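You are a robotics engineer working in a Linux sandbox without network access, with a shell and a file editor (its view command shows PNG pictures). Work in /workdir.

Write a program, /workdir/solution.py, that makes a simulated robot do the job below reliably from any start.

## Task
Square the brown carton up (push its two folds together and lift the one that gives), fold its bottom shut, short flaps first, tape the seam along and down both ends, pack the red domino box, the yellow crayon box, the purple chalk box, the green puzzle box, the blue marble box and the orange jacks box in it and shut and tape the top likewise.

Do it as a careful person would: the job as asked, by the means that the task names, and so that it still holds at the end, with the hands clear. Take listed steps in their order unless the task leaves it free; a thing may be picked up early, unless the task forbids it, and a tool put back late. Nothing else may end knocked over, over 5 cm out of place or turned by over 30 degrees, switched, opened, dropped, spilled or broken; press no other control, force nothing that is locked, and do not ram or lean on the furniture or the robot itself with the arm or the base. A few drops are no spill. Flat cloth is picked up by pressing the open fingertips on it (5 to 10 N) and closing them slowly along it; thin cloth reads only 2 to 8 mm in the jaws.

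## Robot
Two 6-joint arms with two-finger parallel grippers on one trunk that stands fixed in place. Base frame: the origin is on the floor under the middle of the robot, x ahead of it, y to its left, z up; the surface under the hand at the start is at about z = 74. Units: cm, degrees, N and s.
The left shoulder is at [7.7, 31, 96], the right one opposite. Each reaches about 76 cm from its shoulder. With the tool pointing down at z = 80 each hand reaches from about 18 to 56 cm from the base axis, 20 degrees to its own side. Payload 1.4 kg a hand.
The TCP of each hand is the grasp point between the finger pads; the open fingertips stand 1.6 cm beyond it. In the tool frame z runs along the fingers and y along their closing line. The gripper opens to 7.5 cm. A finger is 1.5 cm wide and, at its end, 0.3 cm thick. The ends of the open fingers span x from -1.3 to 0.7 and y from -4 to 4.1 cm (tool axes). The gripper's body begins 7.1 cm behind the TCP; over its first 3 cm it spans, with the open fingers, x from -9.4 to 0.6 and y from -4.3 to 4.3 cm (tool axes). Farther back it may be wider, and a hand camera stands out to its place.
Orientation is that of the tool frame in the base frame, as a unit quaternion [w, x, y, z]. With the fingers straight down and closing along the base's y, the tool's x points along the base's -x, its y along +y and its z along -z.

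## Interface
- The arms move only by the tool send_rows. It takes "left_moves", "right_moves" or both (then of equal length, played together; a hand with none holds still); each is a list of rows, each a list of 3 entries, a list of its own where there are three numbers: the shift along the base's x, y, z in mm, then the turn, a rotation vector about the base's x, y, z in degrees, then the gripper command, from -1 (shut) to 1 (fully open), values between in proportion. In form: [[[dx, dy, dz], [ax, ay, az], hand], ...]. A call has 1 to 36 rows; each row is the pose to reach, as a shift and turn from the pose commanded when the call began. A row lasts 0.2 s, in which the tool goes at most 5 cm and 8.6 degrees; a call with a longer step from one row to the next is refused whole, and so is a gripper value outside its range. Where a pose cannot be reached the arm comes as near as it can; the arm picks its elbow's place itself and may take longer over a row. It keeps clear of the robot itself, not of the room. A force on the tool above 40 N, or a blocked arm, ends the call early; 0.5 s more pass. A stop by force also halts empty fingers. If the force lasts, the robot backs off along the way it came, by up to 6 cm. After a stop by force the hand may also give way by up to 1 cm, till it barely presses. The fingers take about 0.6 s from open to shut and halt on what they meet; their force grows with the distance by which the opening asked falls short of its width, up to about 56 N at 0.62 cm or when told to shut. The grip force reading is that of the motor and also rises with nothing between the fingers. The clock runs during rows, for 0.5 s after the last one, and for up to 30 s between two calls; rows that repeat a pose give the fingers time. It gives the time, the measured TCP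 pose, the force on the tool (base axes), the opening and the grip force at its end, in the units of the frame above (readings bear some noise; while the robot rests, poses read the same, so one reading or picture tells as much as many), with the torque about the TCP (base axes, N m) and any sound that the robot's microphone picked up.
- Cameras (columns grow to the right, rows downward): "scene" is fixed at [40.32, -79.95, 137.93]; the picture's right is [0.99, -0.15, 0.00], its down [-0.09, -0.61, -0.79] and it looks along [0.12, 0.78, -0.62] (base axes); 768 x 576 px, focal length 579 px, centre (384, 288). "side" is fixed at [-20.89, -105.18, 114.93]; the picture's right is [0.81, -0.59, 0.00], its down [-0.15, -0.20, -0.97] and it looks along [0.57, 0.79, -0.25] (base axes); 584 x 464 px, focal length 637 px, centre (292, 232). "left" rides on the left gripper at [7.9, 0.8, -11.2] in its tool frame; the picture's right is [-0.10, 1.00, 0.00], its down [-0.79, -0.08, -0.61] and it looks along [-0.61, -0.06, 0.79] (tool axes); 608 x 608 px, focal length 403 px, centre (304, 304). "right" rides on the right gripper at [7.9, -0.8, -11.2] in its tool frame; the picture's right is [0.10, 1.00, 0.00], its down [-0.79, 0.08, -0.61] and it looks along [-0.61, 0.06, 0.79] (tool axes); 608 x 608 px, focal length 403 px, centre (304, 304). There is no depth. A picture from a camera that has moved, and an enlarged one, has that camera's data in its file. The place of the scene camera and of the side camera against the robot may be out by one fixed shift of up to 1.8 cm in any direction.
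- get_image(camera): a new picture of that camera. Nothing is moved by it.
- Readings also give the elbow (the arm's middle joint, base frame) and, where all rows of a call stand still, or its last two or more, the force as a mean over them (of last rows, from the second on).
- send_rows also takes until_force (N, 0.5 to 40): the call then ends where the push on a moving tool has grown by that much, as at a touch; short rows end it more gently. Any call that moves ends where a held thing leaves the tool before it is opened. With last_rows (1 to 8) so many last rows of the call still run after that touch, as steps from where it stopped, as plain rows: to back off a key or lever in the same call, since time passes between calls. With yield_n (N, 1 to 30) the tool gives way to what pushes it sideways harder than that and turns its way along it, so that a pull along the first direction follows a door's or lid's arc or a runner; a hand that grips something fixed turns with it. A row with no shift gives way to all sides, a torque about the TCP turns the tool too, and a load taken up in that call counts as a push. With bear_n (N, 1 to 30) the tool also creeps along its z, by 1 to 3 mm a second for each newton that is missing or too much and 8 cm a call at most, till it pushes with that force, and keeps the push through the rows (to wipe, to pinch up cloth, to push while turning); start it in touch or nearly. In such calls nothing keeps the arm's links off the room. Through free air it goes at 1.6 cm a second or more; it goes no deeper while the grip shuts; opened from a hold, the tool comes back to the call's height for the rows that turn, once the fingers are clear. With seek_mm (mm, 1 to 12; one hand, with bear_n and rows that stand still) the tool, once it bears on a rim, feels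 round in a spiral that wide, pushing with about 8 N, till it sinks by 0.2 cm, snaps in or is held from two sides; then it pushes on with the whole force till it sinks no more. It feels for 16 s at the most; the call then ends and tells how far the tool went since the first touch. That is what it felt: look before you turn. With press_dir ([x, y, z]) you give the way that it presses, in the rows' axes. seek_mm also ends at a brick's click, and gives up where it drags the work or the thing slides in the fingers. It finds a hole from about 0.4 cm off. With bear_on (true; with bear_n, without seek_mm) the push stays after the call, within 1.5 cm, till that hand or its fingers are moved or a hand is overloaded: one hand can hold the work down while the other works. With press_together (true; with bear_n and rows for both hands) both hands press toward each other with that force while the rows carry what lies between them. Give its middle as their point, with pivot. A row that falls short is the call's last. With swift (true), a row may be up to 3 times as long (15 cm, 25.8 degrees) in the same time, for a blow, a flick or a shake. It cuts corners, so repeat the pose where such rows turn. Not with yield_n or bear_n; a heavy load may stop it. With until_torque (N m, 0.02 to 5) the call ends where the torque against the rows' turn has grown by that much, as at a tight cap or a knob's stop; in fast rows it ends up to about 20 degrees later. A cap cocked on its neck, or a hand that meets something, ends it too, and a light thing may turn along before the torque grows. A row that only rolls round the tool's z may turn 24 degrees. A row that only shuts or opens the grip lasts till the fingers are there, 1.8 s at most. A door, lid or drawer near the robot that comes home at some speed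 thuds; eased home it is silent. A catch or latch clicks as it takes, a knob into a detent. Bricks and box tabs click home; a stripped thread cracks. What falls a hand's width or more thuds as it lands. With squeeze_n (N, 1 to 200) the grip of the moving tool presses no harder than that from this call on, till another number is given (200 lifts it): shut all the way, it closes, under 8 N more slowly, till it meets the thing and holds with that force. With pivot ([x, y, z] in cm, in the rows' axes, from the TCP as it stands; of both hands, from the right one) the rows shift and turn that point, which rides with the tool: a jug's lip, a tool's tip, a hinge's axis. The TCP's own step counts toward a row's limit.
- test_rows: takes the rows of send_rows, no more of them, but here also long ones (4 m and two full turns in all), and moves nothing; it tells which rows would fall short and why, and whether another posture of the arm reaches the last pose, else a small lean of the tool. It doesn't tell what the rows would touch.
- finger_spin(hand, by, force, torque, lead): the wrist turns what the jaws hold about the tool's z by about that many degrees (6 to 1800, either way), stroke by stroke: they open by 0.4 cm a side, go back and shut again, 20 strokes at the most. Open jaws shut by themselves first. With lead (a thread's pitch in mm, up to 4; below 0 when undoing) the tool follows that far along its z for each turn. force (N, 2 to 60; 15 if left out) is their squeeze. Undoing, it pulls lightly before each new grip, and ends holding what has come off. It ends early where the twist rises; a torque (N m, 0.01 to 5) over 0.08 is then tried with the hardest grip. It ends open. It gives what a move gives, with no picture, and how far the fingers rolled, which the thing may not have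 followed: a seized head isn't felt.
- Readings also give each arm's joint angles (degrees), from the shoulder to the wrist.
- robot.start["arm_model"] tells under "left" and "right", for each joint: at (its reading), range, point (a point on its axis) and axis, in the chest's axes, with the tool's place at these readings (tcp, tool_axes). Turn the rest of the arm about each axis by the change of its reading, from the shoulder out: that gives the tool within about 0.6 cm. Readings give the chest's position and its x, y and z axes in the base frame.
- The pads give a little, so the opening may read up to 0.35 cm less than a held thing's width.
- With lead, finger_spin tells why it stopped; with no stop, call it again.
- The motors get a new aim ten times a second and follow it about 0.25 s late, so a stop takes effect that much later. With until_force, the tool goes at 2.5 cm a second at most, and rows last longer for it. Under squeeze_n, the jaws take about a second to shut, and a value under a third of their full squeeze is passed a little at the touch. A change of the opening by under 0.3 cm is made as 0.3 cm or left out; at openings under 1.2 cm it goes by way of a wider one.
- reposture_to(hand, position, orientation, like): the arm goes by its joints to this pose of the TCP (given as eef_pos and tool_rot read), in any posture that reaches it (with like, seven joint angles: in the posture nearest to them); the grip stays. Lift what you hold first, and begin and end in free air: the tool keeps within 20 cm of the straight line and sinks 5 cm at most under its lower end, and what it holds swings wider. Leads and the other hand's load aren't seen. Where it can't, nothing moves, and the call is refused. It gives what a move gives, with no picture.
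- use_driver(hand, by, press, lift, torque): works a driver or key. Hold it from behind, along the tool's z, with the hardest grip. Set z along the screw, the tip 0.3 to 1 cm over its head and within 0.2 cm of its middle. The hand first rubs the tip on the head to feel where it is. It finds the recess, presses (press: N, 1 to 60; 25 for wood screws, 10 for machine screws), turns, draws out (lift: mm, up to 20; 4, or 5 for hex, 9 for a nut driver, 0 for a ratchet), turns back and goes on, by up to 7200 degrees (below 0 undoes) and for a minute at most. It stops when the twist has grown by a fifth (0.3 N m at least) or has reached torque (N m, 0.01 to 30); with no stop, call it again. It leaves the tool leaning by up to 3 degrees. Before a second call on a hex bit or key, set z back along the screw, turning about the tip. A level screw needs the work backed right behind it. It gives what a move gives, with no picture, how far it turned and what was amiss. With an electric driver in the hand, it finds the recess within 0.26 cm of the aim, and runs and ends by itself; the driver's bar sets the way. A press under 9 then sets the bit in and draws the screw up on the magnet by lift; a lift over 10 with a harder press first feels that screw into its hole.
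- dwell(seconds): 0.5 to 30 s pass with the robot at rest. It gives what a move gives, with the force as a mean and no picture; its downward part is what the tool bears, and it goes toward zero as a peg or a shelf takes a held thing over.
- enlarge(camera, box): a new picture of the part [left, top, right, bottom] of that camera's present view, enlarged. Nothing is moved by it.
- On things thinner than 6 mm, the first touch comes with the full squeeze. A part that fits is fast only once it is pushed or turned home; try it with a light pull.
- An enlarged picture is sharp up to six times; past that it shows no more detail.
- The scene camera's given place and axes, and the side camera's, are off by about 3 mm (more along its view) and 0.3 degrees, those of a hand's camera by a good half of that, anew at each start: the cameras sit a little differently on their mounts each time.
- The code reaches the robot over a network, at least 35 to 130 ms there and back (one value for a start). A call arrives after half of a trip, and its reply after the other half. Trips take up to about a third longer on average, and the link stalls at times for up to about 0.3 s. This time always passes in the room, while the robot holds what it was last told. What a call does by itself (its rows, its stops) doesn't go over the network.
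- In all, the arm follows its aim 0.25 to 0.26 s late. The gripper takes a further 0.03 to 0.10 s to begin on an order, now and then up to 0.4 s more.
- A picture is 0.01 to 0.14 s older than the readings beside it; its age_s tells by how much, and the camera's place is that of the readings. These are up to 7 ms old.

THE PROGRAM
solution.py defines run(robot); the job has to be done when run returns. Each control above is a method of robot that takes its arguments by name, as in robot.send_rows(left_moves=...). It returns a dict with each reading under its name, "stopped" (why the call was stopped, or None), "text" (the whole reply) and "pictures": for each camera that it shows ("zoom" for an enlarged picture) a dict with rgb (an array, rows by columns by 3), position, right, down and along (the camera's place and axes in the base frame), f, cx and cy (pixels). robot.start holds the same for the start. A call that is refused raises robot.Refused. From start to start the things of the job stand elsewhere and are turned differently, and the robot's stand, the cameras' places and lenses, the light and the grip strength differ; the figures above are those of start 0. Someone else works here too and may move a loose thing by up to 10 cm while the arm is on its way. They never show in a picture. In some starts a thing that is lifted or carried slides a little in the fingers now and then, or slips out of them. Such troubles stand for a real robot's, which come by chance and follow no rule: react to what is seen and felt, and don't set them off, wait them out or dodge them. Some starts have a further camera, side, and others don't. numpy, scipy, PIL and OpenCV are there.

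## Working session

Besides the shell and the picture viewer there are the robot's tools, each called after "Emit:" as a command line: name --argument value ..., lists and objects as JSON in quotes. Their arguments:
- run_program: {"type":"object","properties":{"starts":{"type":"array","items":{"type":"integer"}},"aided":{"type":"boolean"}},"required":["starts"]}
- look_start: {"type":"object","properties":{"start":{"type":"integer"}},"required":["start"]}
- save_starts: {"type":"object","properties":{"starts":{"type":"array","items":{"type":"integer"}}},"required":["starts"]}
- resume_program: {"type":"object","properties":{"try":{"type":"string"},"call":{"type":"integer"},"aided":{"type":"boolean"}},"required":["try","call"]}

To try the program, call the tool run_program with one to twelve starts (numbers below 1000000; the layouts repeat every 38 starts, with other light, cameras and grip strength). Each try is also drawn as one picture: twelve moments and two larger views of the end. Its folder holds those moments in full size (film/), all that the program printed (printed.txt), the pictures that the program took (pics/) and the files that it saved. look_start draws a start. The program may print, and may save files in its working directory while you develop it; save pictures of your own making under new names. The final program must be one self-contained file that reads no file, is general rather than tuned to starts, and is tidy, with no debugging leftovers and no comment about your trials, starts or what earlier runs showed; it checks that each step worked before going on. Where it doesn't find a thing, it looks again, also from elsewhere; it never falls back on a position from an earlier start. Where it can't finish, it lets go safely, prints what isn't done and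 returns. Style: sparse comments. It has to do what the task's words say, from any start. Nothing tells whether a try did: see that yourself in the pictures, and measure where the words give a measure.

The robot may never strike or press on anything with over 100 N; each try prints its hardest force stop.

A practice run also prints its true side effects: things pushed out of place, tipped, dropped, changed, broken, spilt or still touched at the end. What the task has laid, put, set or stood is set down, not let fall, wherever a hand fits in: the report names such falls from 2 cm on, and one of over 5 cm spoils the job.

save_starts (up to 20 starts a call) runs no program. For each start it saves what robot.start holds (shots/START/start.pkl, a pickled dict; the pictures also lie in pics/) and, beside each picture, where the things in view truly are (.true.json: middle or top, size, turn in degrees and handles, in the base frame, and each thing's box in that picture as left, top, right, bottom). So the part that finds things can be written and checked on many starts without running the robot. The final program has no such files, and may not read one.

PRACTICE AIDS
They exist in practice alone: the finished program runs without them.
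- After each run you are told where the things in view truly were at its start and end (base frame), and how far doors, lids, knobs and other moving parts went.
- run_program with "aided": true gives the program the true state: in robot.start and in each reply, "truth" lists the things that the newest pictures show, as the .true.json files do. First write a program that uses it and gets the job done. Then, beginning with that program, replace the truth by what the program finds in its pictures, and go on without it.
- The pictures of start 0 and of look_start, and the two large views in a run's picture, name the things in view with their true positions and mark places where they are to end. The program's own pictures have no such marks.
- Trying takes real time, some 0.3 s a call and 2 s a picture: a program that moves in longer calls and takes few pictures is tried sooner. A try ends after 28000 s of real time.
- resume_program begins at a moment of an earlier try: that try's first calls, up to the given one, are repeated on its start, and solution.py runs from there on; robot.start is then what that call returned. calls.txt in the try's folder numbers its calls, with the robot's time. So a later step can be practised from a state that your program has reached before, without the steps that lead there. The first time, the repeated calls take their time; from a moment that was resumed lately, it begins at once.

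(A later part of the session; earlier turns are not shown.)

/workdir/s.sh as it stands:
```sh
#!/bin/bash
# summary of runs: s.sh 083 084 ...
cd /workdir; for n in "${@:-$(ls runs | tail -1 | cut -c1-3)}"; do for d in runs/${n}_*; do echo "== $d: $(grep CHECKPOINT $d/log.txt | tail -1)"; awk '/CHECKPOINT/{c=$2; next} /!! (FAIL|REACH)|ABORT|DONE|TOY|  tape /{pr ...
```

Emit:
run_program --starts '[1,2,3,4,5,6,7,8]' --aided true

```text
start 1: the program ran to its end; ended at 2238 s after 1350 calls; force stops 1, the hardest at 44 N; side effects: none; picture: runs/088_start1/film.png
truly, at the start (base frame, cm): brown carton middle [47.9, -14.0, 74.2], turned -74.0 degrees; red domino box middle [34.4, 3.5, 75.7], turned -158.0 degrees; brown carton inside top [44.1, -15.1, 81.8], turned -74.0 degrees; yellow crayon box middle [45.2, 7.4, 75.1], turned 91.0 degrees; purple chalk box middle [55.9, 6.6, 75.3], turned 82.0 degrees; green puzzle box middle [64.9, 20.5, 75.8], turned 129.0 degrees; blue marble box middle [43.5, 23.9, 75.8], turned 42.0 degrees; orange jacks box middle [68.6, 4.9, 75.5], turned 124.0 degrees; brown carton left bottom flap middle [39.3, -12.8, 74.8], turned to 0.0 degrees (shut 90.0, open 0.0); brown carton front bottom flap middle [39.8, -16.3, 74.2], turned to 0.0 degrees (shut 90.0, open 0.0); brown carton back bottom flap middle [43.9, -30.7, 75.1], turned to 0.0 degrees (shut 90.0, open 0.0); brown carton left wall middle [47.0, -10.7, 74.8], turned to 2.0 degrees (shut 90.0, open 0.0); brown carton right bottom flap middle [45.2, -34.0, 74.4], turned to -0.0 degrees (shut 90.0, open 0.0); brown carton back wall middle [52.0, -28.5, 75.1], turned to 178.0 degrees (shut 90.0, open 0.0); brown carton left top flap middle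 [54.6, -8.5, 74.8], turned to 0.0 degrees (shut 90.0, open 0.0); brown carton right wall middle [52.9, -31.9, 74.4], turned to 2.0 degrees (shut 90.0, open 0.0)
truly, at the end (base frame, cm): brown carton middle [36.7, -9.0, 78.7], turned 87.0 degrees; red domino box middle [48.0, -5.1, 76.4], turned -94.0 degrees; yellow crayon box middle [40.8, -4.8, 75.8], turned -93.0 degrees; green puzzle box middle [47.7, -14.3, 76.5], turned 88.0 degrees; blue marble box middle [40.3, -8.9, 78.9], turned -90.0 degrees; orange jacks box middle [47.0, -9.5, 79.7], turned 88.0 degrees; brown carton front top flap middle [36.6, -9.0, 87.1], turned to -1.3 degrees (shut 90.0, open 0.0); brown carton left top flap middle [43.9, -16.7, 83.2], turned to 85.8 degrees (shut 90.0, open 0.0); brown carton right top flap middle [44.8, -2.0, 83.1], turned to 86.6 degrees (shut 90.0, open 0.0); brown carton left wall middle [43.7, -20.5, 78.7], turned to 89.5 degrees (shut 90.0, open 0.0); brown carton back top flap middle [49.4, -9.6, 86.1], turned to 42.3 degrees (shut 90.0, open 0.0); brown carton right wall middle [44.9, 1.8, 78.7], turned to 89.5 degrees (shut 90.0, open 0.0); brown carton left bottom flap middle [43.9, -16.7, 74.5], turned to 89.7 degrees (shut 90.0, open 0.0); brown carton right bottom flap middle [44.8, -2.0, 74.5], turned to 89.7 degrees (shut 90.0, open 0.0); brown carton front bottom flap middle [40.5, -9.2, 74.2], turned to 90.0 degrees (shut 90.0, open 0.0); brown carton back wall middle [52.0, -9.7, 78.7], turned to 90.5 degrees (shut 90.0, open 0.0)
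truly, parts that move: brown carton left bottom flap turns from 90 (shut) to 0 (open) degrees: 0 at the start, 0 to 120 on the way, 89.7 at the end; brown carton front bottom flap turns from 90 (shut) to 0 (open) degrees: 0 at the start, 0 to 90.3 on the way, 90 at the end; brown carton back bottom flap turns from 90 (shut) to 0 (open) degrees: 0 at the start, -1.5 to 90.3 on the way, 90 at the end; brown carton left wall turns from 90 (shut) to 0 (open) degrees: 2 at the start, 2 to 135 on the way, 89.5 at the end; brown carton right bottom flap turns from 90 (shut) to 0 (open) degrees: -0 at the start, -0 to 125.2 on the way, 89.7 at the end; brown carton back wall turns from 90 (shut) to 0 (open) degrees: 178 at the start, 45 to 178 on the way, 90.5 at the end; brown carton left top flap turns from 90 (shut) to 0 (open) degrees: 0 at the start, -0.6 to 125.7 on the way, 85.8 at the end; brown carton right wall turns from 90 (shut) to 0 (open) degrees: 2 at the start, 2 to 135 on the way, 89.5 at the end

start 2: the program ran to its end; ended at 1330 s after 766 calls; force stops 0; side effects: none; picture: runs/088_start2/film.png
truly, at the start (base frame, cm): brown carton middle [41.1, -21.8, 74.2], turned -95.0 degrees; red domino box middle [41.6, -0.5, 75.7], turned 95.0 degrees; brown carton inside top [37.2, -21.5, 81.8], turned -95.0 degrees; yellow crayon box middle [52.9, 3.2, 75.1], turned 50.0 degrees; purple chalk box middle [67.1, 3.2, 75.3], turned -80.0 degrees; green puzzle box middle [61.6, 22.6, 75.8], turned 129.0 degrees; blue marble box middle [41.0, 19.8, 75.8], turned -176.0 degrees; orange jacks box middle [72.7, 14.0, 75.5], turned -168.0 degrees; brown carton left bottom flap middle [33.4, -17.6, 74.8], turned to 0.0 degrees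 (shut 90.0, open 0.0); brown carton front bottom flap middle [32.8, -21.1, 74.2], turned to 0.0 degrees (shut 90.0, open 0.0); brown carton left wall middle [41.4, -18.3, 74.8], turned to 2.0 degrees (shut 90.0, open 0.0); brown carton back bottom flap middle [31.5, -36.0, 75.1], turned to 0.0 degrees (shut 90.0, open 0.0); brown carton back wall middle [39.8, -36.8, 75.1], turned to 178.0 degrees (shut 90.0, open 0.0); brown carton left top flap middle [49.4, -19.0, 74.8], turned to 0.0 degrees (shut 90.0, open 0.0); brown carton front top flap middle [49.5, -22.5, 74.2], turned to 0.0 degrees (shut 90.0, open 0.0); brown carton right bottom flap middle [31.6, -39.6, 74.4], turned to -0.0 degrees (shut 90.0, open 0.0)
truly, at the end (base frame, cm): brown carton middle [48.3, -11.0, 86.1], turned 116.0 degrees; red domino box middle [48.4, 28.8, 75.7], turned 161.0 degrees; brown carton inside top [41.4, -14.4, 90.1], turned 116.0 degrees; yellow crayon box middle [47.9, 10.9, 75.1], turned 20.0 degrees; purple chalk box middle [67.1, 3.2, 75.3], turned -80.0 degrees; green puzzle box middle [61.6, 22.6, 75.8], turned 129.0 degrees; blue marble box middle [41.0, 19.8, 75.8], turned -176.0 degrees; orange jacks box middle [72.7, 14.0, 75.5], turned -168.0 degrees; brown carton right bottom flap middle [37.9, -7.6, 90.3], turned to 89.8 degrees (shut 90.0, open 0.0); brown carton back bottom flap middle [37.7, -15.5, 90.7], turned to 90.0 degrees (shut 90.0, open 0.0); brown carton front bottom flap middle [44.9, -12.7, 90.7], turned to 90.2 degrees (shut 90.0, open 0.0); brown carton right wall middle [36.4, -4.1, 86.1], turned to 87.4 degrees (shut 90.0, open 0.0); brown carton left bottom flap middle [44.6, -20.7, 90.3], turned to 89.8 degrees (shut 90.0, open 0.0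); brown carton back wall middle [34.2, -17.2, 86.1], turned to 92.6 degrees (shut 90.0, open 0.0); brown carton left wall middle [46.2, -24.2, 86.1], turned to 87.4 degrees (shut 90.0, open 0.0); brown carton right top flap middle [36.4, -4.1, 78.2], turned to 1.0 degrees (shut 90.0, open 0.0)
truly, parts that move: brown carton left bottom flap turns from 90 (shut) to 0 (open) degrees: 0 at the start, 0 to 123.6 on the way, 89.8 at the end; brown carton front bottom flap turns from 90 (shut) to 0 (open) degrees: 0 at the start, -1.4 to 90.3 on the way, 90.2 at the end; brown carton left wall turns from 90 (shut) to 0 (open) degrees: 2 at the start, 2 to 135 on the way, 87.4 at the end; brown carton back bottom flap turns from 90 (shut) to 0 (open) degrees: 0 at the start, -1.5 to 90.3 on the way, 90 at the end; brown carton back wall turns from 90 (shut) to 0 (open) degrees: 178 at the start, 56.9 to 178 on the way, 92.6 at the end; brown carton left top flap turns from 90 (shut) to 0 (open) degrees: 0 at the start, 0 to 1.4 on the way, 1.1 at the end; brown carton front top flap turns from 90 (shut) to 0 (open) degrees: 0 at the start, -2.1 to 3.6 on the way, 3.6 at the end; brown carton right bottom flap turns from 90 (shut) to 0 (open) degrees: -0 at the start, -0 to 123.3 on the way, 89.8 at the end

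start 3: the program ran to its end; ended at 876 s after 567 calls; force stops 0; side effects: none; picture: runs/088_start3/film.png
truly, at the start (base frame, cm): brown carton middle [38.5, -9.5, 74.2], turned -90.0 degrees; red domino box middle [23.6, 7.3, 75.7], turned 71.0 degrees; brown carton inside top [34.5, -9.5, 81.8], turned -90.0 degrees; yellow crayon box middle [57.1, 17.6, 75.1], turned 79.0 degrees; purple chalk box middle [36.5, 6.6, 75.3], turned 33.0 degrees; green puzzle box middle [40.7, 22.1, 75.8], turned 7.0 degrees; blue marble box middle [44.9, 32.4, 75.8], turned 15.0 degrees; orange jacks box middle [54.2, 28.5, 75.5], turned 30.0 degrees; brown carton left bottom flap middle [30.5, -6.0, 74.8], turned to 0.0 degrees (shut 90.0, open 0.0); brown carton front bottom flap middle [30.1, -9.5, 74.2], turned to 0.0 degrees (shut 90.0, open 0.0); brown carton left wall middle [38.5, -6.0, 74.8], turned to 2.0 degrees (shut 90.0, open 0.0); brown carton back bottom flap middle [30.1, -24.5, 75.1], turned to 0.0 degrees (shut 90.0, open 0.0); brown carton left top flap middle [46.5, -6.0, 74.8], turned to 0.0 degrees (shut 90.0, open 0.0); brown carton front top flap middle [46.9, -9.5, 74.2], turned to 0.0 degrees (shut 90.0, open 0.0); brown carton back wall middle [38.5, -24.5, 75.1], turned to 178.0 degrees (shut 90.0, open 0.0); brown carton right bottom flap middle [30.5, -28.0, 74.4], turned to -0.0 degrees (shut 90.0, open 0.0)
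truly, at the end (base frame, cm): brown carton middle [51.5, -12.9, 86.1], turned 88.0 degrees; red domino box middle [23.6, 7.3, 75.7], turned 71.0 degrees; brown carton inside top [43.8, -12.7, 90.1], turned 88.0 degrees; yellow crayon box middle [57.1, 17.6, 75.1], turned 79.0 degrees; purple chalk box middle [27.0, 19.7, 75.3], turned -20.0 degrees; green puzzle box middle [40.7, 22.1, 75.8], turned 7.0 degrees; blue marble box middle [44.9, 32.4, 75.8], turned 15.0 degrees; orange jacks box middle [54.2, 28.5, 75.5], turned 30.0 degrees; brown carton back bottom flap middle [40.0, -12.5, 90.7], turned to 90.3 degrees (shut 90.0, open 0.0); brown carton back wall middle [36.2, -12.4, 86.1], turned to 90.2 degrees (shut 90.0, open 0.0); brown carton left bottom flap middle [43.6, -20.0, 90.3], turned to 90.0 degrees (shut 90.0, open 0.0); pink gift tray middle [40.0, 67.8, 76.5], turned -90.0 degrees; brown carton left wall middle [43.5, -23.8, 86.1], turned to 89.8 degrees (shut 90.0, open 0.0); brown carton front bottom flap middle [47.7, -12.8, 90.7], turned to 90.4 degrees (shut 90.0, open 0.0); brown carton back top flap middle [36.1, -12.4, 77.8], turned to -1.2 degrees (shut 90.0, open 0.0); brown carton left top flap middle [43.5, -23.8, 78.1], turned to 0.3 degrees (shut 90.0, open 0.0)
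truly, parts that move: brown carton left bottom flap turns from 90 (shut) to 0 (open) degrees: 0 at the start, 0 to 122.1 on the way, 90 at the end; brown carton front bottom flap turns from 90 (shut) to 0 (open) degrees: 0 at the start, -1.5 to 90.4 on the way, 90.4 at the end; brown carton left wall turns from 90 (shut) to 0 (open) degrees: 2 at the start, 2 to 135 on the way, 89.8 at the end; brown carton back bottom flap turns from 90 (shut) to 0 (open) degrees: 0 at the start, -0.5 to 90.4 on the way, 90.3 at the end; brown carton left top flap turns from 90 (shut) to 0 (open) degrees: 0 at the start, 0 to 0.3 on the way, 0.3 at the end; brown carton front top flap turns from 90 (shut) to 0 (open) degrees: 0 at the start, 0 to 4.3 on the way, 4.3 at the end; brown carton back wall turns from 90 (shut) to 0 (open) degrees: 178 at the start, 55 to 178 on the way, 90.2 at the end; brown carton right bottom flap turns from 90 (shut) to 0 (open) degrees: -0 at the start, -0 to 129.7 on the way, 90 at the end

start 4: the program ran to its end; ended at 1536 s after 925 calls; force stops 0; side effects: none; picture: runs/088_start4/film.png
truly, at the start (base frame, cm): brown carton middle [45.7, -23.6, 74.2], turned -68.0 degrees; red domino box middle [50.9, -1.4, 75.7], turned 10.0 degrees; brown carton inside top [42.0, -25.0, 81.8], turned -68.0 degrees; yellow crayon box middle [57.6, 18.8, 75.1], turned -171.0 degrees; purple chalk box middle [33.6, -0.4, 75.3], turned 127.0 degrees; green puzzle box middle [45.2, 10.8, 75.8], turned 75.0 degrees; blue marble box middle [34.8, 20.5, 75.8], turned 56.0 degrees; orange jacks box middle [66.2, 1.5, 75.5], turned 79.0 degrees; brown carton left bottom flap middle [37.0, -23.3, 74.8], turned to 0.0 degrees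 (shut 90.0, open 0.0); brown carton front bottom flap middle [37.9, -26.7, 74.2], turned to 0.0 degrees (shut 90.0, open 0.0); brown carton left wall middle [44.4, -20.3, 74.8], turned to 2.0 degrees (shut 90.0, open 0.0); pink gift tray middle [45.0, 57.8, 76.5], turned -90.0 degrees; brown carton back bottom flap middle [43.5, -40.6, 75.1], turned to 0.0 degrees (shut 90.0, open 0.0); brown carton back wall middle [51.3, -37.5, 75.1], turned to 178.0 degrees (shut 90.0, open 0.0); brown carton left top flap middle [51.8, -17.3, 74.8], turned to 0.0 degrees (shut 90.0, open 0.0); brown carton front top flap middle [53.5, -20.5, 74.2], turned to 0.0 degrees (shut 90.0, open 0.0)
truly, at the end (base frame, cm): brown carton middle [52.9, -13.2, 86.1], turned 94.0 degrees; red domino box middle [60.5, 10.6, 75.7], turned 20.0 degrees; brown carton inside top [45.2, -13.7, 90.1], turned 94.0 degrees; yellow crayon box middle [57.6, 18.8, 75.1], turned -171.0 degrees; purple chalk box middle [31.2, 8.0, 75.3], turned -160.0 degrees; green puzzle box middle [45.2, 10.8, 75.8], turned 75.0 degrees; blue marble box middle [34.8, 20.5, 75.8], turned 56.0 degrees; orange jacks box middle [66.2, 1.5, 75.5], turned 79.0 degrees; brown carton back wall middle [37.5, -13.5, 86.1], turned to 92.6 degrees (shut 90.0, open 0.0); brown carton back bottom flap middle [41.3, -13.3, 90.7], turned to 90.1 degrees (shut 90.0, open 0.0); brown carton right bottom flap middle [44.6, -6.0, 90.3], turned to 90.0 degrees (shut 90.0, open 0.0); pink gift tray middle [45.0, 57.8, 76.5], turned -90.0 degrees; brown carton right wall middle [44.5, -2.2, 86.1], turned to 87.4 degrees (shut 90.0, open 0.0); brown carton back top flap middle [37.4, -13.5, 77.8], turned to -0.9 degrees (shut 90.0, open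 0.0); brown carton left bottom flap middle [45.8, -20.7, 90.3], turned to 90.0 degrees (shut 90.0, open 0.0); brown carton front bottom flap middle [49.0, -13.5, 90.7], turned to 90.3 degrees (shut 90.0, open 0.0)
truly, parts that move: brown carton left bottom flap turns from 90 (shut) to 0 (open) degrees: 0 at the start, 0 to 118.6 on the way, 90 at the end; brown carton front bottom flap turns from 90 (shut) to 0 (open) degrees: 0 at the start, -2.9 to 90.3 on the way, 90.3 at the end; brown carton left wall turns from 90 (shut) to 0 (open) degrees: 2 at the start, 2 to 135 on the way, 87.4 at the end; brown carton back bottom flap turns from 90 (shut) to 0 (open) degrees: 0 at the start, -0.4 to 90.3 on the way, 90.1 at the end; brown carton back wall turns from 90 (shut) to 0 (open) degrees: 178 at the start, 45 to 178 on the way, 92.6 at the end; brown carton left top flap turns from 90 (shut) to 0 (open) degrees: 0 at the start, 0 to 1.4 on the way, 1.4 at the end; brown carton front top flap turns from 90 (shut) to 0 (open) degrees: 0 at the start, 0 to 3.2 on the way, 1.7 at the end; brown carton right bottom flap turns from 90 (shut) to 0 (open) degrees: -0 at the start, -0 to 130.6 on the way, 90 at the end

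start 5: the program ran to its end; ended at 55 s after 44 calls; force stops 0; side effects: none; picture: runs/088_start5/film.png
truly, at the start (base frame, cm): brown carton middle [41.2, -17.2, 74.2], turned -67.0 degrees; red domino box middle [31.1, 5.1, 75.7], turned -51.0 degrees; brown carton inside top [37.6, -18.8, 81.8], turned -67.0 degrees; yellow crayon box middle [43.5, 5.3, 75.1], turned -160.0 degrees; purple chalk box middle [55.7, 5.8, 75.3], turned 83.0 degrees; green puzzle box middle [45.8, 17.6, 75.8], turned 27.0 degrees; blue marble box middle [38.2, 28.6, 75.8], turned 54.0 degrees; orange jacks box middle [65.9, 18.5, 75.5], turned 80.0 degrees; brown carton left bottom flap middle [32.5, -17.1, 74.8], turned to 0.0 degrees (shut 90.0, open 0.0); brown carton left wall middle [39.9, -14.0, 74.8], turned to 2.0 degrees (shut 90.0, open 0.0); brown carton front bottom flap middle [33.5, -20.5, 74.2], turned to 0.0 degrees (shut 90.0, open 0.0); brown carton left top flap middle [47.2, -10.9, 74.8], turned to 0.0 degrees (shut 90.0, open 0.0); brown carton front top flap middle [49.0, -14.0, 74.2], turned to 0.0 degrees (shut 90.0, open 0.0); brown carton back bottom flap middle [39.3, -34.3, 75.1], turned to 0.0 degrees (shut 90.0, open 0.0); brown carton back wall middle [47.0, -31.1, 75.1], turned to 178.0 degrees (shut 90.0, open 0.0); brown carton right bottom flap middle [41.0, -37.4, 74.4], turned to -0.0 degrees (shut 90.0, open 0.0)
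truly, at the end (base frame, cm): brown carton middle [41.2, -17.2, 74.2], turned -67.0 degrees; red domino box middle [31.1, 5.1, 75.7], turned -51.0 degrees; brown carton inside top [37.6, -18.8, 81.8], turned -67.0 degrees; yellow crayon box middle [43.5, 5.3, 75.1], turned -160.0 degrees; purple chalk box middle [55.7, 5.8, 75.3], turned 83.0 degrees; green puzzle box middle [45.8, 17.6, 75.8], turned 27.0 degrees; blue marble box middle [38.2, 28.6, 75.8], turned 54.0 degrees; orange jacks box middle [65.9, 18.5, 75.5], turned 80.0 degrees; brown carton left top flap middle [47.2, -10.9, 74.8], turned to 0.0 degrees (shut 90.0, open 0.0); brown carton left wall middle [39.9, -14.0, 74.8], turned to 2.0 degrees (shut 90.0, open 0.0); brown carton front top flap middle [49.0, -14.0, 74.2], turned to 0.0 degrees (shut 90.0, open 0.0); brown carton left bottom flap middle [32.5, -17.1, 74.8], turned to 0.0 degrees (shut 90.0, open 0.0); brown carton front bottom flap middle [33.5, -20.5, 74.2], turned to 0.0 degrees (shut 90.0, open 0.0); brown carton back bottom flap middle [39.3, -34.3, 75.1], turned to 0.0 degrees (shut 90.0, open 0.0); brown carton back top flap middle [54.7, -27.8, 75.1], turned to 0.0 degrees (shut 90.0, open 0.0); brown carton back wall middle [47.0, -31.1, 75.1], turned to 178.0 degrees (shut 90.0, open 0.0)
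truly, parts that move: brown carton left bottom flap turns from 90 (shut) to 0 (open) degrees: 0 at the start, 0 to 0 on the way, 0 at the end; brown carton left wall turns from 90 (shut) to 0 (open) degrees: 2 at the start, 2 to 2 on the way, 2 at the end; brown carton front bottom flap turns from 90 (shut) to 0 (open) degrees: 0 at the start, 0 to 0 on the way, 0 at the end; brown carton left top flap turns from 90 (shut) to 0 (open) degrees: 0 at the start, 0 to 0 on the way, 0 at the end; brown carton front top flap turns from 90 (shut) to 0 (open) degrees: 0 at the start, 0 to 0 on the way, 0 at the end; brown carton back bottom flap turns from 90 (shut) to 0 (open) degrees: 0 at the start, 0 to 0 on the way, 0 at the end; brown carton back wall turns from 90 (shut) to 0 (open) degrees: 178 at the start, 178 to 178 on the way, 178 at the end; brown carton right bottom flap turns from 90 (shut) to 0 (open) degrees: -0 at the start, -0 to -0 on the way, -0 at the end

start 6: the program ran to its end; ended at 1158 s after 594 calls; force stops 0; side effects: post carton right bottom is still touched; picture: runs/088_start6/film.png
truly, at the start (base frame, cm): brown carton middle [57.4, -19.8, 74.2], turned -120.0 degrees; red domino box middle [60.0, 2.7, 75.7], turned 162.0 degrees; brown carton inside top [54.0, -17.8, 81.8], turned -120.0 degrees; yellow crayon box middle [40.3, -9.6, 75.1], turned 175.0 degrees; purple chalk box middle [44.5, 21.1, 75.3], turned -167.0 degrees; green puzzle box middle [54.4, 18.7, 75.8], turned -87.0 degrees; blue marble box middle [40.0, 3.6, 75.8], turned -19.0 degrees; orange jacks box middle [70.3, 3.9, 75.5], turned 5.0 degrees; brown carton back bottom flap middle [42.6, -28.5, 75.1], turned to 0.0 degrees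 (shut 90.0, open 0.0); brown carton right bottom flap middle [41.1, -31.8, 74.4], turned to -0.0 degrees (shut 90.0, open 0.0); brown carton back wall middle [49.8, -32.8, 75.1], turned to 178.0 degrees (shut 90.0, open 0.0); brown carton front bottom flap middle [50.2, -15.6, 74.2], turned to 0.0 degrees (shut 90.0, open 0.0); brown carton right wall middle [48.0, -35.8, 74.4], turned to 2.0 degrees (shut 90.0, open 0.0); brown carton left bottom flap middle [52.3, -12.8, 74.8], turned to 0.0 degrees (shut 90.0, open 0.0); brown carton left wall middle [59.2, -16.8, 74.8], turned to 2.0 degrees (shut 90.0, open 0.0); brown carton back top flap middle [57.0, -37.0, 75.1], turned to 0.0 degrees (shut 90.0, open 0.0)
truly, at the end (base frame, cm): brown carton middle [37.5, -13.2, 86.9], turned -47.0 degrees; red domino box middle [63.5, 28.4, 75.7], turned 160.0 degrees; brown carton inside top [43.3, -7.8, 90.4], turned -47.0 degrees; yellow crayon box middle [42.5, 28.4, 75.1], turned -160.0 degrees; purple chalk box middle [44.5, 21.1, 75.3], turned -167.0 degrees; green puzzle box middle [54.4, 18.7, 75.8], turned -87.0 degrees; blue marble box middle [42.7, 10.2, 75.8], turned 21.0 degrees; orange jacks box middle [70.3, 3.9, 75.5], turned 5.0 degrees; brown carton right bottom flap middle [52.5, -18.3, 94.5], turned to 3.3 degrees (shut 90.0, open 0.0); brown carton left wall middle [37.2, -2.3, 86.5], turned to 66.6 degrees (shut 90.0, open 0.0); brown carton left top flap middle [36.8, -2.6, 78.5], turned to -0.0 degrees (shut 90.0, open 0.0); brown carton left bottom flap middle [37.5, -2.0, 94.5], turned to 0.4 degrees (shut 90.0, open 0.0); brown carton back bottom flap middle [52.2, -7.6, 94.4], turned to 0.6 degrees (shut 90.0, open 0.0); brown carton right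 wall middle [52.2, -18.8, 86.5], turned to 66.6 degrees (shut 90.0, open 0.0); brown carton front bottom flap middle [37.8, -12.8, 95.3], turned to 0.0 degrees (shut 90.0, open 0.0); brown carton back wall middle [51.9, -8.0, 86.1], turned to 113.4 degrees (shut 90.0, open 0.0)
truly, parts that move: brown carton back bottom flap turns from 90 (shut) to 0 (open) degrees: 0 at the start, -3 to 0.6 on the way, 0.6 at the end; brown carton right bottom flap turns from 90 (shut) to 0 (open) degrees: -0 at the start, -0 to 3.9 on the way, 3.3 at the end; brown carton back wall turns from 90 (shut) to 0 (open) degrees: 178 at the start, 56.4 to 178 on the way, 113.4 at the end; brown carton front bottom flap turns from 90 (shut) to 0 (open) degrees: 0 at the start, 0 to 0.1 on the way, 0 at the end; brown carton right wall turns from 90 (shut) to 0 (open) degrees: 2 at the start, 2 to 135 on the way, 66.6 at the end; brown carton left bottom flap turns from 90 (shut) to 0 (open) degrees: 0 at the start, 0 to 0.4 on the way, 0.4 at the end; brown carton left wall turns from 90 (shut) to 0 (open) degrees: 2 at the start, 2 to 135 on the way, 66.6 at the end; brown carton back top flap turns from 90 (shut) to 0 (open) degrees: 0 at the start, 0 to 4.1 on the way, 0.8 at the end

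start 7: the program ran to its end; ended at 684 s after 365 calls; force stops 0; side effects: post carton is still touched; picture: runs/088_start7/film.png
truly, at the start (base frame, cm): red domino box middle [37.0, 0.8, 75.7], turned 1.0 degrees; brown carton inside top [54.3, -8.3, 81.8], turned -147.0 degrees; yellow crayon box middle [53.9, 12.4, 75.1], turned -168.0 degrees; purple chalk box middle [67.9, 22.2, 75.3], turned 113.0 degrees; green puzzle box middle [47.9, 23.6, 75.8], turned -121.0 degrees; blue marble box middle [39.6, 9.9, 75.8], turned 96.0 degrees; orange jacks box middle [57.4, 28.9, 75.5], turned 114.0 degrees; brown carton right bottom flap middle [36.7, -15.2, 74.4], turned to -0.0 degrees (shut 90.0, open 0.0); brown carton back bottom flap middle [39.4, -12.9, 75.1], turned to 0.0 degrees (shut 90.0, open 0.0); brown carton right wall middle [41.0, -21.8, 74.4], turned to 2.0 degrees (shut 90.0, open 0.0); brown carton back wall middle [44.0, -19.9, 75.1], turned to 178.0 degrees (shut 90.0, open 0.0); brown carton right top flap middle [45.5, -28.5, 74.4], turned to -0.0 degrees (shut 90.0, open 0.0); brown carton back top flap middle [48.6, -26.9, 75.1], turned to 0.0 degrees (shut 90.0, open 0.0); brown carton front bottom flap middle [51.9, -4.7, 74.2], turned to 0.0 degrees (shut 90.0, open 0.0); brown carton left bottom flap middle [55.0, -3.0, 74.8], turned to 0.0 degrees (shut 90.0, open 0.0); brown carton left wall middle [59.4, -9.7, 74.8], turned to 2.0 degrees (shut 90.0, open 0.0)
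truly, at the end (base frame, cm): brown carton middle [17.7, 9.4, 83.0], turned -94.0 degrees; red domino box middle [31.3, 30.6, 75.7], turned 112.0 degrees; brown carton inside top [23.9, 8.8, 89.0], turned -94.0 degrees; yellow crayon box middle [53.9, 12.4, 75.1], turned -168.0 degrees; purple chalk box middle [67.9, 22.2, 75.3], turned 113.0 degrees; green puzzle box middle [47.9, 23.6, 75.8], turned -121.0 degrees; blue marble box middle [37.1, 23.0, 75.8], turned 88.0 degrees; orange jacks box middle [57.4, 28.9, 75.5], turned 114.0 degrees; brown carton back bottom flap middle [27.6, 8.5, 93.2], turned to 52.1 degrees (shut 90.0, open 0.0); brown carton right bottom flap middle [23.3, 1.5, 89.3], turned to 87.1 degrees (shut 90.0, open 0.0); brown carton back wall middle [32.4, 8.3, 87.4], turned to 90.1 degrees (shut 90.0, open 0.0); brown carton front bottom flap middle [18.6, 9.2, 90.5], turned to 52.1 degrees (shut 90.0, open 0.0); brown carton left bottom flap middle [24.3, 16.2, 89.6], turned to 87.1 degrees (shut 90.0, open 0.0); brown carton right wall middle [24.4, -2.3, 85.0], turned to 89.9 degrees (shut 90.0, open 0.0); brown carton left wall middle [25.8, 20.0, 85.5], turned to 89.9 degrees (shut 90.0, open 0.0); brown carton back top flap middle [34.9, 8.3, 79.4], turned to -1.3 degrees (shut 90.0, open 0.0)
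truly, parts that move: brown carton right bottom flap turns from 90 (shut) to 0 (open) degrees: -0 at the start, -0 to 126.3 on the way, 87.1 at the end; brown carton back bottom flap turns from 90 (shut) to 0 (open) degrees: 0 at the start, -1.6 to 90.3 on the way, 52.1 at the end; brown carton right wall turns from 90 (shut) to 0 (open) degrees: 2 at the start, 2 to 135 on the way, 89.9 at the end; brown carton back wall turns from 90 (shut) to 0 (open) degrees: 178 at the start, 56.9 to 178 on the way, 90.1 at the end; brown carton right top flap turns from 90 (shut) to 0 (open) degrees: -0 at the start, -1.3 to -0 on the way, -0.6 at the end; brown carton back top flap turns from 90 (shut) to 0 (open) degrees: 0 at the start, -3 to 1.8 on the way, -1.3 at the end; brown carton front bottom flap turns from 90 (shut) to 0 (open) degrees: 0 at the start, -0.9 to 90.3 on the way, 52.1 at the end; brown carton left bottom flap turns from 90 (shut) to 0 (open) degrees: 0 at the start, 0 to 122.2 on the way, 87.1 at the end

start 8: the program ran to its end; ended at 908 s after 571 calls; force stops 0; side effects: none; picture: runs/088_start8/film.png
truly, at the start (base frame, cm): brown carton middle [43.2, -19.4, 74.2], turned -92.0 degrees; red domino box middle [41.5, 15.8, 75.7], turned -13.0 degrees; brown carton inside top [39.2, -19.3, 81.8], turned -92.0 degrees; yellow crayon box middle [42.1, 4.5, 75.1], turned 111.0 degrees; purple chalk box middle [69.0, 16.5, 75.3], turned -173.0 degrees; green puzzle box middle [57.2, 28.9, 75.8], turned 40.0 degrees; blue marble box middle [37.2, 27.4, 75.8], turned -57.0 degrees; orange jacks box middle [59.5, 2.6, 75.5], turned -144.0 degrees; brown carton left bottom flap middle [35.3, -15.7, 74.8], turned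 to 0.0 degrees (shut 90.0, open 0.0); brown carton front bottom flap middle [34.8, -19.1, 74.2], turned to 0.0 degrees (shut 90.0, open 0.0); brown carton left wall middle [43.3, -15.9, 74.8], turned to 2.0 degrees (shut 90.0, open 0.0); brown carton back bottom flap middle [34.3, -34.1, 75.1], turned to 0.0 degrees (shut 90.0, open 0.0); brown carton back wall middle [42.7, -34.4, 75.1], turned to 178.0 degrees (shut 90.0, open 0.0); brown carton left top flap middle [51.3, -16.2, 74.8], turned to 0.0 degrees (shut 90.0, open 0.0); brown carton front top flap middle [51.6, -19.7, 74.2], turned to 0.0 degrees (shut 90.0, open 0.0); brown carton right bottom flap middle [34.6, -37.7, 74.4], turned to -0.0 degrees (shut 90.0, open 0.0)
truly, at the end (base frame, cm): brown carton middle [49.1, -4.1, 74.2], turned 171.0 degrees; red domino box middle [41.5, 15.8, 75.7], turned -13.0 degrees; brown carton inside top [49.7, -0.2, 81.8], turned 171.0 degrees; yellow crayon box middle [54.5, 14.0, 75.1], turned 90.0 degrees; purple chalk box middle [69.0, 16.5, 75.3], turned -173.0 degrees; green puzzle box middle [57.2, 28.9, 75.8], turned 40.0 degrees; blue marble box middle [37.2, 27.4, 75.8], turned -57.0 degrees; orange jacks box middle [35.9, 7.9, 75.5], turned 160.0 degrees; brown carton back wall middle [48.9, -4.1, 89.5], turned to 90.9 degrees (shut 90.0, open 0.0); brown carton right bottom flap middle [42.4, 1.2, 81.9], turned to 90.0 degrees (shut 90.0, open 0.0); brown carton right wall middle [38.0, -2.3, 81.9], turned to 89.1 degrees (shut 90.0, open 0.0); brown carton back bottom flap middle [49.6, 0.4, 85.7], turned to 90.2 degrees (shut 90.0, open 0.0); brown carton back top flap middle [47.6, -12.4, 89.5], turned to 0.5 degrees (shut 90.0, open 0.0); brown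 carton right top flap middle [36.7, -10.2, 81.8], turned to -0.0 degrees (shut 90.0, open 0.0); brown carton front bottom flap middle [49.8, 0.3, 78.0], turned to 90.3 degrees (shut 90.0, open 0.0); brown carton left bottom flap middle [56.9, -1.2, 81.8], turned to 90.0 degrees (shut 90.0, open 0.0)
truly, parts that move: brown carton left bottom flap turns from 90 (shut) to 0 (open) degrees: 0 at the start, 0 to 121.6 on the way, 90 at the end; brown carton front bottom flap turns from 90 (shut) to 0 (open) degrees: 0 at the start, -1.5 to 90.3 on the way, 90.3 at the end; brown carton left wall turns from 90 (shut) to 0 (open) degrees: 2 at the start, 2 to 135 on the way, 89.1 at the end; brown carton back bottom flap turns from 90 (shut) to 0 (open) degrees: 0 at the start, -0.8 to 90.3 on the way, 90.2 at the end; brown carton back wall turns from 90 (shut) to 0 (open) degrees: 178 at the start, 45 to 178 on the way, 90.9 at the end; brown carton left top flap turns from 90 (shut) to 0 (open) degrees: 0 at the start, 0 to 0 on the way, 0 at the end; brown carton front top flap turns from 90 (shut) to 0 (open) degrees: 0 at the start, 0 to 1.2 on the way, 1.2 at the end; brown carton right bottom flap turns from 90 (shut) to 0 (open) degrees: -0 at the start, -0 to 124.1 on the way, 90 at the end
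```

```bash
cd /workdir; ./s.sh
```

```text
== runs/088_start1: CHECKPOINT orange call 1024 t 1688.9 real 1587
  [stand]  !! FAIL take:1228>travel:858 row 8 (row 8: joint 4 at its end (1 is at the shoulder); short by 1.0 cm and 3.0 degrees)
  [stand]  tape [ 6.3 15.8] rips 9 True
  [turned]  tape [ 6.3 21.3] rips 9 True
  [upright]  TOY red [-5.   3.4  2.4] -1 0
  [red]  TOY yellow [-4.9 -2.9  1.8] 0 0
  [yellow]  TOY purple [ 4.5 -3.   2. ] 5 0
  [purple]  TOY green [3.8 3.7 2.5] 1 0
  [green]  TOY blue [-0.2 -3.1  4.9] 0 3
  [blue]  TOY orange [-0.5  3.4  5.7] -2 2
  [orange]  !! FAIL fold_and_tape:2138>fold_far_flap:2036 stopped in row 9 (right hand): the force on the tool passed its limit at 44 N (the readings are from
  [orange]  !! FAIL tape_half:2113>strip:1682 the roller is not on the carton
  [orange]  tape [0.8 0.8] rips 2 True
  [orange]  !! FAIL take:1224>plan:1608 the tape gun has moved
  [orange]  !! FAIL fold_and_tape:2133>stage_gun:1591 there is no place within reach for the tape gun
  [orange]  !! FAIL fold_and_tape:2133>stage_gun:1591 there is no place within reach for the tape gun
  [orange]ABORT Failure('there is no place within reach for the tape gun') [('main', 2454), ('persist', 2253), ('fold_and_tape', 2133), ('stage_gun', 1591), ('expect', 38)]
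== runs/088_start2: CHECKPOINT taped call 545 t 875.1 real 934
  [survey]  !! FAIL take:1224>plan:1406 the red box has moved
  [stand]  tape [ 6.3 14.3] rips 8 True
  [turned]  tape [ 6.3 21.3] rips 7 True
  [taped]  !! FAIL turn_over:2150>tumble:1886 the carton has not turned over
  [taped]  !! FAIL turn_over:2150>tumble:1886 the carton has not turned over
  [taped]  !! FAIL turn_over:2150>tumble:1886 the carton has not turned over
  [taped]  !! FAIL turn_over:2150>tumble:1886 the carton has not turned over
  [taped]ABORT Failure('the carton has not turned over') [('main', 2454), ('persist', 2253), ('turn_over', 2150), ('tumble', 1886), ('expect', 38)]
== runs/088_start3: CHECKPOINT turned call 410 t 646.4 real 711
  [stand]  tape [ 6.3 15.8] rips 9 True
  [turned]  !! FAIL strip:1672>travel:858 stopped in row 29 (right hand): the held thing left the tool; the commanded pose is now the measured
  [turned]  !! FAIL find:1280>search:1091 the gun is not to be found
  [turned]  !! FAIL glance:1056>travel:858 row 13 (row 13: the arm can't take that pose from this posture; short by 3.2 cm and 4.0 degrees)
  [turned]  !! REACH recover:2233>let_go:1306 left [ 48.78   5.45 112.54] [ 36.  40.  21.  79. 106.  -7.] -1.8
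  [turned]  !! FAIL find:1280>search:1091 the gun is not to be found
  [turned]ABORT Failure('the gun is not to be found') [('main', 2454), ('persist', 2253), ('tape_on', 2143), ('stage_gun', 1592), ('move_gun', 1567), ('take', 1232), ('find', 1280), ('s
== runs/088_start4: CHECKPOINT turned call 616 t 1048.0 real 1042
  [stand]  !! FAIL take:1228>travel:858 row 13 (row 13: joint 4 at its end (1 is at the shoulder); short by 2.3 cm and 7.0 degrees)
  [stand]  tape [ 5.8 15.8] rips 9 True
  [half]  !! FAIL slide:1538>clamp:1510 stopped in row 6 (left hand): the arm was blocked (hand on something outside); the commanded pose is
  [half]  !! FAIL slide:1538>clamp:1510 stopped in row 4 (left hand): the arm was blocked (hand on something outside); the commanded pose is
  [turned]  !! FAIL up_the_wall:1663>go:1654 stopped in row 5 (right hand): the held thing left the tool; the commanded pose is now the measured 
  [turned]  !! FAIL find:1280>search:1091 the gun is not to be found
  [turned]  !! FAIL find:1280>search:1091 the gun is not to be found
  [turned]  !! FAIL find:1280>search:1091 the gun is not to be found
  [turned]ABORT Failure('the gun is not to be found') [('main', 2454), ('persist', 2253), ('tape_on', 2143), ('stage_gun', 1592), ('move_gun', 1567), ('take', 1232), ('find', 1280), ('s
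== runs/088_start5: 
  []  !! FAIL calibrate:1130>viewpoints:995 the left hand cannot get a look at the carton
  []  !! FAIL calibrate:1130>viewpoints:995 the left hand cannot get a look at the carton
  []  !! FAIL calibrate:1130>viewpoints:995 the left hand cannot get a look at the carton
  []  !! FAIL calibrate:1130>viewpoints:995 the left hand cannot get a look at the carton
  []ABORT Failure('the left hand cannot get a look at the carton') [('main', 2454), ('persist', 2253), ('calibrate', 1130), ('viewpoints', 995)]
== runs/088_start6: CHECKPOINT stand call 206 t 356.7 real 314
  [stand]  !! FAIL clamp:1503>approach:1424 the carton has moved
  [stand]  !! FAIL clamp:1516>see_carton:1114 the carton is not to be seen as it should be
  [stand]  !! FAIL slide:1538>clamp:1505 stopped in row 2 (right hand): the arm was blocked (hand on something outside); the commanded pose i
  [stand]  !! FAIL clamp:1503>approach:1424 the carton has moved
  [stand]  !! FAIL clamp:1503>approach:1424 the carton has moved
  [stand]  !! FAIL slide:1538>clamp:1505 stopped in row 2 (right hand): the arm was blocked (hand on something outside); the commanded pose i
  [stand]ABORT Failure('stopped in row 2 (right hand): the arm was blocked (hand on something outside); the commanded pose is now the measured one') [('main', 2454), ('persist', 2253),
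== runs/088_start7: CHECKPOINT stand call 166 t 306.7 real 278
  [stand]  !! FAIL strip:1676>up_the_wall:1669 the roller is not on the carton's wall
  [stand]  !! FAIL recover:2244>see_carton:1114 the carton is not to be seen as it should be
  [stand]  !! FAIL recover:2244>see_carton:1114 the carton is not to be seen as it should be
  [stand]  !! FAIL recover:2244>see_carton:1114 the carton is not to be seen as it should be
  [stand]ABORT Failure('the carton is not to be seen as it should be') [('main', 2454), ('persist', 2252), ('recover', 2244), ('_seen', 2381), ('see_carton', 1114), ('expect', 38)]
== runs/088_start8: CHECKPOINT taped call 521 t 823.6 real 900
  [stand]  tape [ 6.3 16.3] rips 9 True
  [turned]  tape [ 6.3 21.3] rips 9 True
  [taped]  !! FAIL set_on_end:1891>slide:1538 the hands cannot reach round the carton
  [taped]  !! FAIL set_on_end:1891>slide:1538 the hands cannot reach round the carton
  [taped]  !! FAIL set_on_end:1891>slide:1538 the hands cannot reach round the carton
  [taped]  !! FAIL set_on_end:1891>slide:1538 the hands cannot reach round the carton
  [taped]ABORT Failure('the hands cannot reach round the carton') [('main', 2454), ('persist', 2253), ('turn_over', 2152), ('set_on_end', 1891), ('slide', 1538), ('expect', 38)]
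```

```bash
cd /workdir; for s in 2 8; do echo "== $s"; sed -n '/CHECKPOINT taped /,$p' runs/088_start$s/log.txt | cut -c1-175 | head -14; grep "tumble" runs/088_start$s/trace.txt | head -14 | sed 's/turn_over:[0-9]*>//; s/ w0.0//g' | cut -c1-170; done; echo "== 1";  grep "tumble" runs/088_start1/trace.txt | head -14 | sed 's/turn_over:[0-9]*>//; s/ w0.0//g' | cut -c1-170
```

```text
== 2
CHECKPOINT taped call 545 t 875.1 real 934
  see turn_over:2150>tumble:1885 (47.0,-19.0,-90)->(43.9,-16.6,-80) r-90 w90 n878 sh0.57 sc0.24 v3 | [51.4, -15.6, 86.1] yaw 100.0 tilt 90 wall 87.4 bbf=90 fbf=90 lbf=90 rbf=9
  !! FAIL turn_over:2150>tumble:1886 the carton has not turned over
  see persist:2252>recover:2244 (43.9,-16.6,-80)->(43.9,-16.5,-80) r-90 w90 n896 sh0.54 sc0.27 v3 | [51.4, -15.6, 86.1] yaw 100.0 tilt 90 wall 87.4 bbf=90 fbf=90 lbf=90 rbf=90
  see slide:1538>clamp:1516 (43.0,-13.0,-90)->(43.7,-13.0,-90) r-90 w90 n898 sh0.57 sc0.23 v3 | [51.4, -13.3, 86.1] yaw 91.0 tilt 90 wall 87.4 bbf=90 fbf=90 lbf=90 rbf=90
  see turn_over:2150>tumble:1885 (47.0,-19.0,-90)->(35.0,-14.3,-82) r-90 w90 n566 sh0.49 sc0.36 v3 | [42.5, -13.6, 86.1] yaw 97.0 tilt 90 wall 87.4 bbf=90 fbf=90 lbf=90 rbf=90
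  !! FAIL turn_over:2150>tumble:1886 the carton has not turned over
  see persist:2252>recover:2244 (35.0,-14.3,-82)->(35.1,-14.4,-83) r-90 w90 n656 sh0.47 sc0.12 v3 | [42.5, -13.6, 86.1] yaw 97.0 tilt 90 wall 87.4 bbf=90 fbf=90 lbf=90 rbf=90
  see slide:1538>clamp:1516 (43.0,-13.0,-90)->(43.1,-13.1,-89) r-90 w90 n892 sh0.56 sc0.25 v3 | [50.7, -13.3, 86.1] yaw 92.0 tilt 90 wall 87.4 bbf=90 fbf=90 lbf=90 rbf=90
  see turn_over:2150>tumble:1885 (47.0,-19.0,-90)->(42.5,-14.7,-63) r-90 w90 n580 sh0.51 sc0.25 v3 | [49.2, -11.5, 86.1] yaw 118.0 tilt 90 wall 87.4 bbf=90 fbf=90 lbf=90 rbf=9
  !! FAIL turn_over:2150>tumble:1886 the carton has not turned over
  see persist:2252>recover:2244 (42.5,-14.7,-63)->(42.3,-14.7,-63) r-90 w90 n841 sh0.55 sc0.38 v3 | [49.2, -11.5, 86.1] yaw 118.0 tilt 90 wall 87.4 bbf=90 fbf=90 lbf=90 rbf=90
  see slide:1538>clamp:1516 (43.0,-13.0,-90)->(43.1,-12.9,-87) r-90 w90 n747 sh0.56 sc0.19 v3 | [50.8, -13.1, 86.1] yaw 93.0 tilt 90 wall 87.4 bbf=90 fbf=90 lbf=90 rbf=90
  see turn_over:2150>tumble:1885 (47.0,-19.0,-90)->(41.5,-14.0,-64) r-90 w90 n556 sh0.44 sc0.25 v3 | [48.3, -11.0, 86.1] yaw 116.0 tilt 90 wall 87.4 bbf=90 fbf=90 lbf=90 rbf=9
546 tumble:1873>jaws:803 l [ 32.2  -0.7 105.2] e[-0.1 -0.  -0.2] r1 w5.61 r [ 39.4 -27.2 100.4] e[ 0.   0.1 -0.4] r1
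554 tumble:1875 l [42.1 -0.1 87.1] e[ 0.3  0.1 -0.2] r0 w5.61 r [ 40.9 -25.6  87.2] e[-0.4  0.2 -0.6] r1
555 tumble:1876>settle:778 l [41.8 -0.2 86.9] e[-0.   0.  -0.4] r1 w5.61 r [ 41.2 -25.8  87.7] e[-0.1  0.  -0.1] r1
556 tumble:1876>settle:778 l [41.8 -0.2 87.6] e[ 0.  -0.   0.3] r0 w5.61
557 tumble:1876>settle:778 l [41.6 -0.3 87.3] e[-0.2 -0.1 -0. ] r0 w5.61
558 tumble:1877 l [41.6 -1.6 88. ] e[-0.2 -0.2  0.8] r2 w5.61 p[-0. -5.  0.] r [ 41.4 -24.5  88. ] e[0.1 0.2 0.1] r1 p[ 0.  5. -0.]
559 tumble:1880 l [40.8 -1.9 91.3] e[-1.  -0.3 -1.1] r2 w5.61 p[-0. -5.  0.] r [ 41.9 -24.2  93.2] e[0.6 0.2 0.2] r2 p[ 0.  5. -0.]
560 tumble:1881 l [47.2 -9.4 93.2] e[-1.  -2.   1.1] r5 w5.61 p[ 0. -6.  0.] r [ 49.1 -27.9  94.7] e[-0.4  2.4  1.7] r3 p[-0.  6. -0.]
561 tumble:1882 l [46.9 -9.8 89.2] e[-1.2 -2.4  6.1] r10 w5.64 p[ 0. -6.  0.] r [ 49.4 -28.1  85.6] e[-0.   2.2  1.7] r3 p[-0.  6. -0.]
562 tumble:1883 l [46.8 -7.8 89.6] e[-1.3 -2.1  6.5] r10 w5.64 r [ 49.2 -31.7  84.1] e[-0.3  0.3  0.2] r0
563 tumble:1884 l [46.7 -4.1 89.8] e[-1.4 -1.4  4.5] r8 w5.64 r [ 49.6 -35.   86.5] e[ 0.1 -0.1  0.3] r1
610 tumble:1873>jaws:803 l [ 32.5  -0.7 105.3] e[ 0.1  0.  -0.1] r0 w5.61 r [ 24.9 -21.4 101.7] e[-0.  -0.   0.1] r1
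618 tumble:1875 l [42.2  0.2 87.2] e[ 0.1  0.2 -0.1] r0 w5.61 r [ 41.8 -25.5  87.2] e[-0.1  0.2 -0.7] r1
619 tumble:1876>settle:778 l [42.3 -0.1 87.3] e[ 0.1 -0.  -0. ] r0 w5.61 r [ 41.8 -25.6  87.9] e[-0.1  0.   0.1] r0
== 8
CHECKPOINT taped call 521 t 823.6 real 900
  see turn_over:2150>tumble:1885 (47.0,-19.0,-90)->(49.2,-3.6,-11) r-180 w90 n773 sh0.59 sc0.44 v3 | [49.1, -4.1, 74.2] yaw 171.0 tilt 0 wall 89.1 bbf=90 fbf=90 lbf=90 rbf=90
  !! FAIL set_on_end:1891>slide:1538 the hands cannot reach round the carton
  see persist:2252>recover:2244 (49.2,-3.6,-11)->(49.0,-3.9,-10) r-180 w90 n332 sh0.82 sc0.44 v1 | [49.1, -4.1, 74.2] yaw 171.0 tilt 0 wall 89.1 bbf=90 fbf=90 lbf=90 rbf=90
  !! FAIL set_on_end:1891>slide:1538 the hands cannot reach round the carton
  see persist:2252>recover:2244 (49.0,-3.9,-10)->(49.0,-3.8,-10) r-180 w90 n837 sh0.69 sc0.49 v3 | [49.1, -4.1, 74.2] yaw 171.0 tilt 0 wall 89.1 bbf=90 fbf=90 lbf=90 rbf=90
  !! FAIL set_on_end:1891>slide:1538 the hands cannot reach round the carton
  see persist:2252>recover:2244 (49.0,-3.8,-10)->(49.0,-3.9,-9) r-180 w90 n332 sh0.83 sc0.47 v1 | [49.1, -4.1, 74.2] yaw 171.0 tilt 0 wall 89.1 bbf=90 fbf=90 lbf=90 rbf=90
  !! FAIL set_on_end:1891>slide:1538 the hands cannot reach round the carton
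ABORT Failure('the hands cannot reach round the carton') [('main', 2454), ('persist', 2253), ('turn_over', 2152), ('set_on_end', 1891), ('slide', 1538), ('expect', 38)]
  TRUE abort [49.1, -4.1, 74.2] yaw 171.0 tilt 0 wall 89.1 bbf=90 fbf=90 lbf=90 rbf=90
522 tumble:1873>jaws:803 l [ 32.8  -0.6 105.6] e[0.2 0.  0.2] r1 w5.6 r [ 40.  -26.8 100.5] e[-0.1  0.2 -0.3] r0
530 tumble:1875 l [41.8  0.3 87.4] e[ 0.1 -0.1  0.1] r0 w5.6 r [ 41.4 -24.9  87.2] e[-0.3  0.3 -0.6] r1
531 tumble:1876>settle:778 r [ 41.7 -25.1  87.8] e[ 0.1  0.1 -0. ] r0
532 tumble:1877 l [41.5 -1.1 87.9] e[-0.2 -0.3  0.6] r2 w5.6 p[ 0. -5.  0.] r [ 41.8 -23.8  88.1] e[0.1 0.2 0.3] r1 p[-0.  5. -0.]
533 tumble:1880 l [40.8 -1.3 91.2] e[-0.9 -0.2 -1.2] r2 w5.6 p[ 0. -5.  0.] r [ 42.1 -23.6  93.2] e[0.5 0.1 0.2] r1 p[-0.  5. -0.]
534 tumble:1881 l [47.6 -9.1 93. ] e[-0.5 -1.7  0.9] r4 w5.6 p[ 0. -6.  0.] r [ 49.4 -27.9  94.4] e[-0.1  2.2  1.5] r3 p[-0.  6. -0.]
535 tumble:1882 l [47.6 -9.5 92. ] e[-0.5 -2.1  8.9] r16 w5.52 p[ 0. -6.  0.] r [ 49.4 -28.1  85.2] e[-0.   2.1  1.3] r3 p[-0.  6. -0.]
536 tumble:1883 l [48.4 -8.3 91.8] e[ 0.3 -2.6  8.7] r19 w5.56 r [ 49.4 -31.7  83.6] e[-0.1  0.2 -0.3] r1
537 tumble:1884 l [49.4 -4.1 91.7] e[ 1.3 -1.4  6.3] r15 w5.6 r [ 49.  -34.8  85.9] e[-0.5  0.1 -0.4] r2
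== 1
621 tumble:1873>jaws:803 l [ 32.3  -1.3 105.6] e[-0.1 -0.   0.2] r0 w5.61 r [ 39.3 -27.3 100.4] e[-0.2  0.1 -0.4] r1
629 tumble:1875 l [41.9 -0.2 87.4] e[ 0.3 -0.1  0.1] r1 w5.61 r [ 40.8 -25.4  87.4] e[-0.3  0.3 -0.5] r1
630 tumble:1876>settle:778 l [41.6 -0.2 87.1] e[ 0.  -0.1 -0.2] r0 w5.61 r [ 41.2 -25.6  87.9] e[0.  0.  0.1] r0
631 tumble:1877 l [41.3 -1.5 87.6] e[-0.3 -0.1  0.3] r1 w5.61 p[-0. -5.  0.] r [ 41.  -24.1  88.1] e[-0.1  0.4  0.2] r1 p[ 0.  5. -0.]
632 tumble:1880 l [41.6 -1.4 91.9] e[-0.   0.2 -0.5] r1 w5.61 p[-0. -5.  0.] r [ 41.5 -24.   93. ] e[0.4 0.2 0. ] r2 p[ 0.  5. -0.]
633 tumble:1881 l [47.9 -7.7 92.1] e[-0.2 -0.2  0.1] r2 w5.61 p[ 0. -6.  0.] r [ 50.  -30.4  93.4] e[ 0.5 -0.2  0.5] r2 p[-0.  6. -0.]
634 tumble:1882 l [47.9 -7.7 83.6] e[-0.2 -0.1  0.6] r1 w5.61 p[ 0. -6.  0.] r [ 49.5 -30.4  84.5] e[ 0.1 -0.2  0.5] r2 p[-0.  6. -0.]
635 tumble:1883 l [48.  -5.9 83. ] e[-0.1 -0.1 -0.1] r0 w5.61 r [ 50.  -32.2  84.4] e[ 0.5 -0.2  0.5] r2
636 tumble:1884 l [47.9 -2.7 84.7] e[-0.2  0.1 -0.7] r1 w5.61 r [ 49.4 -35.2  86.1] e[-0.1 -0.3 -0.2] r1
```

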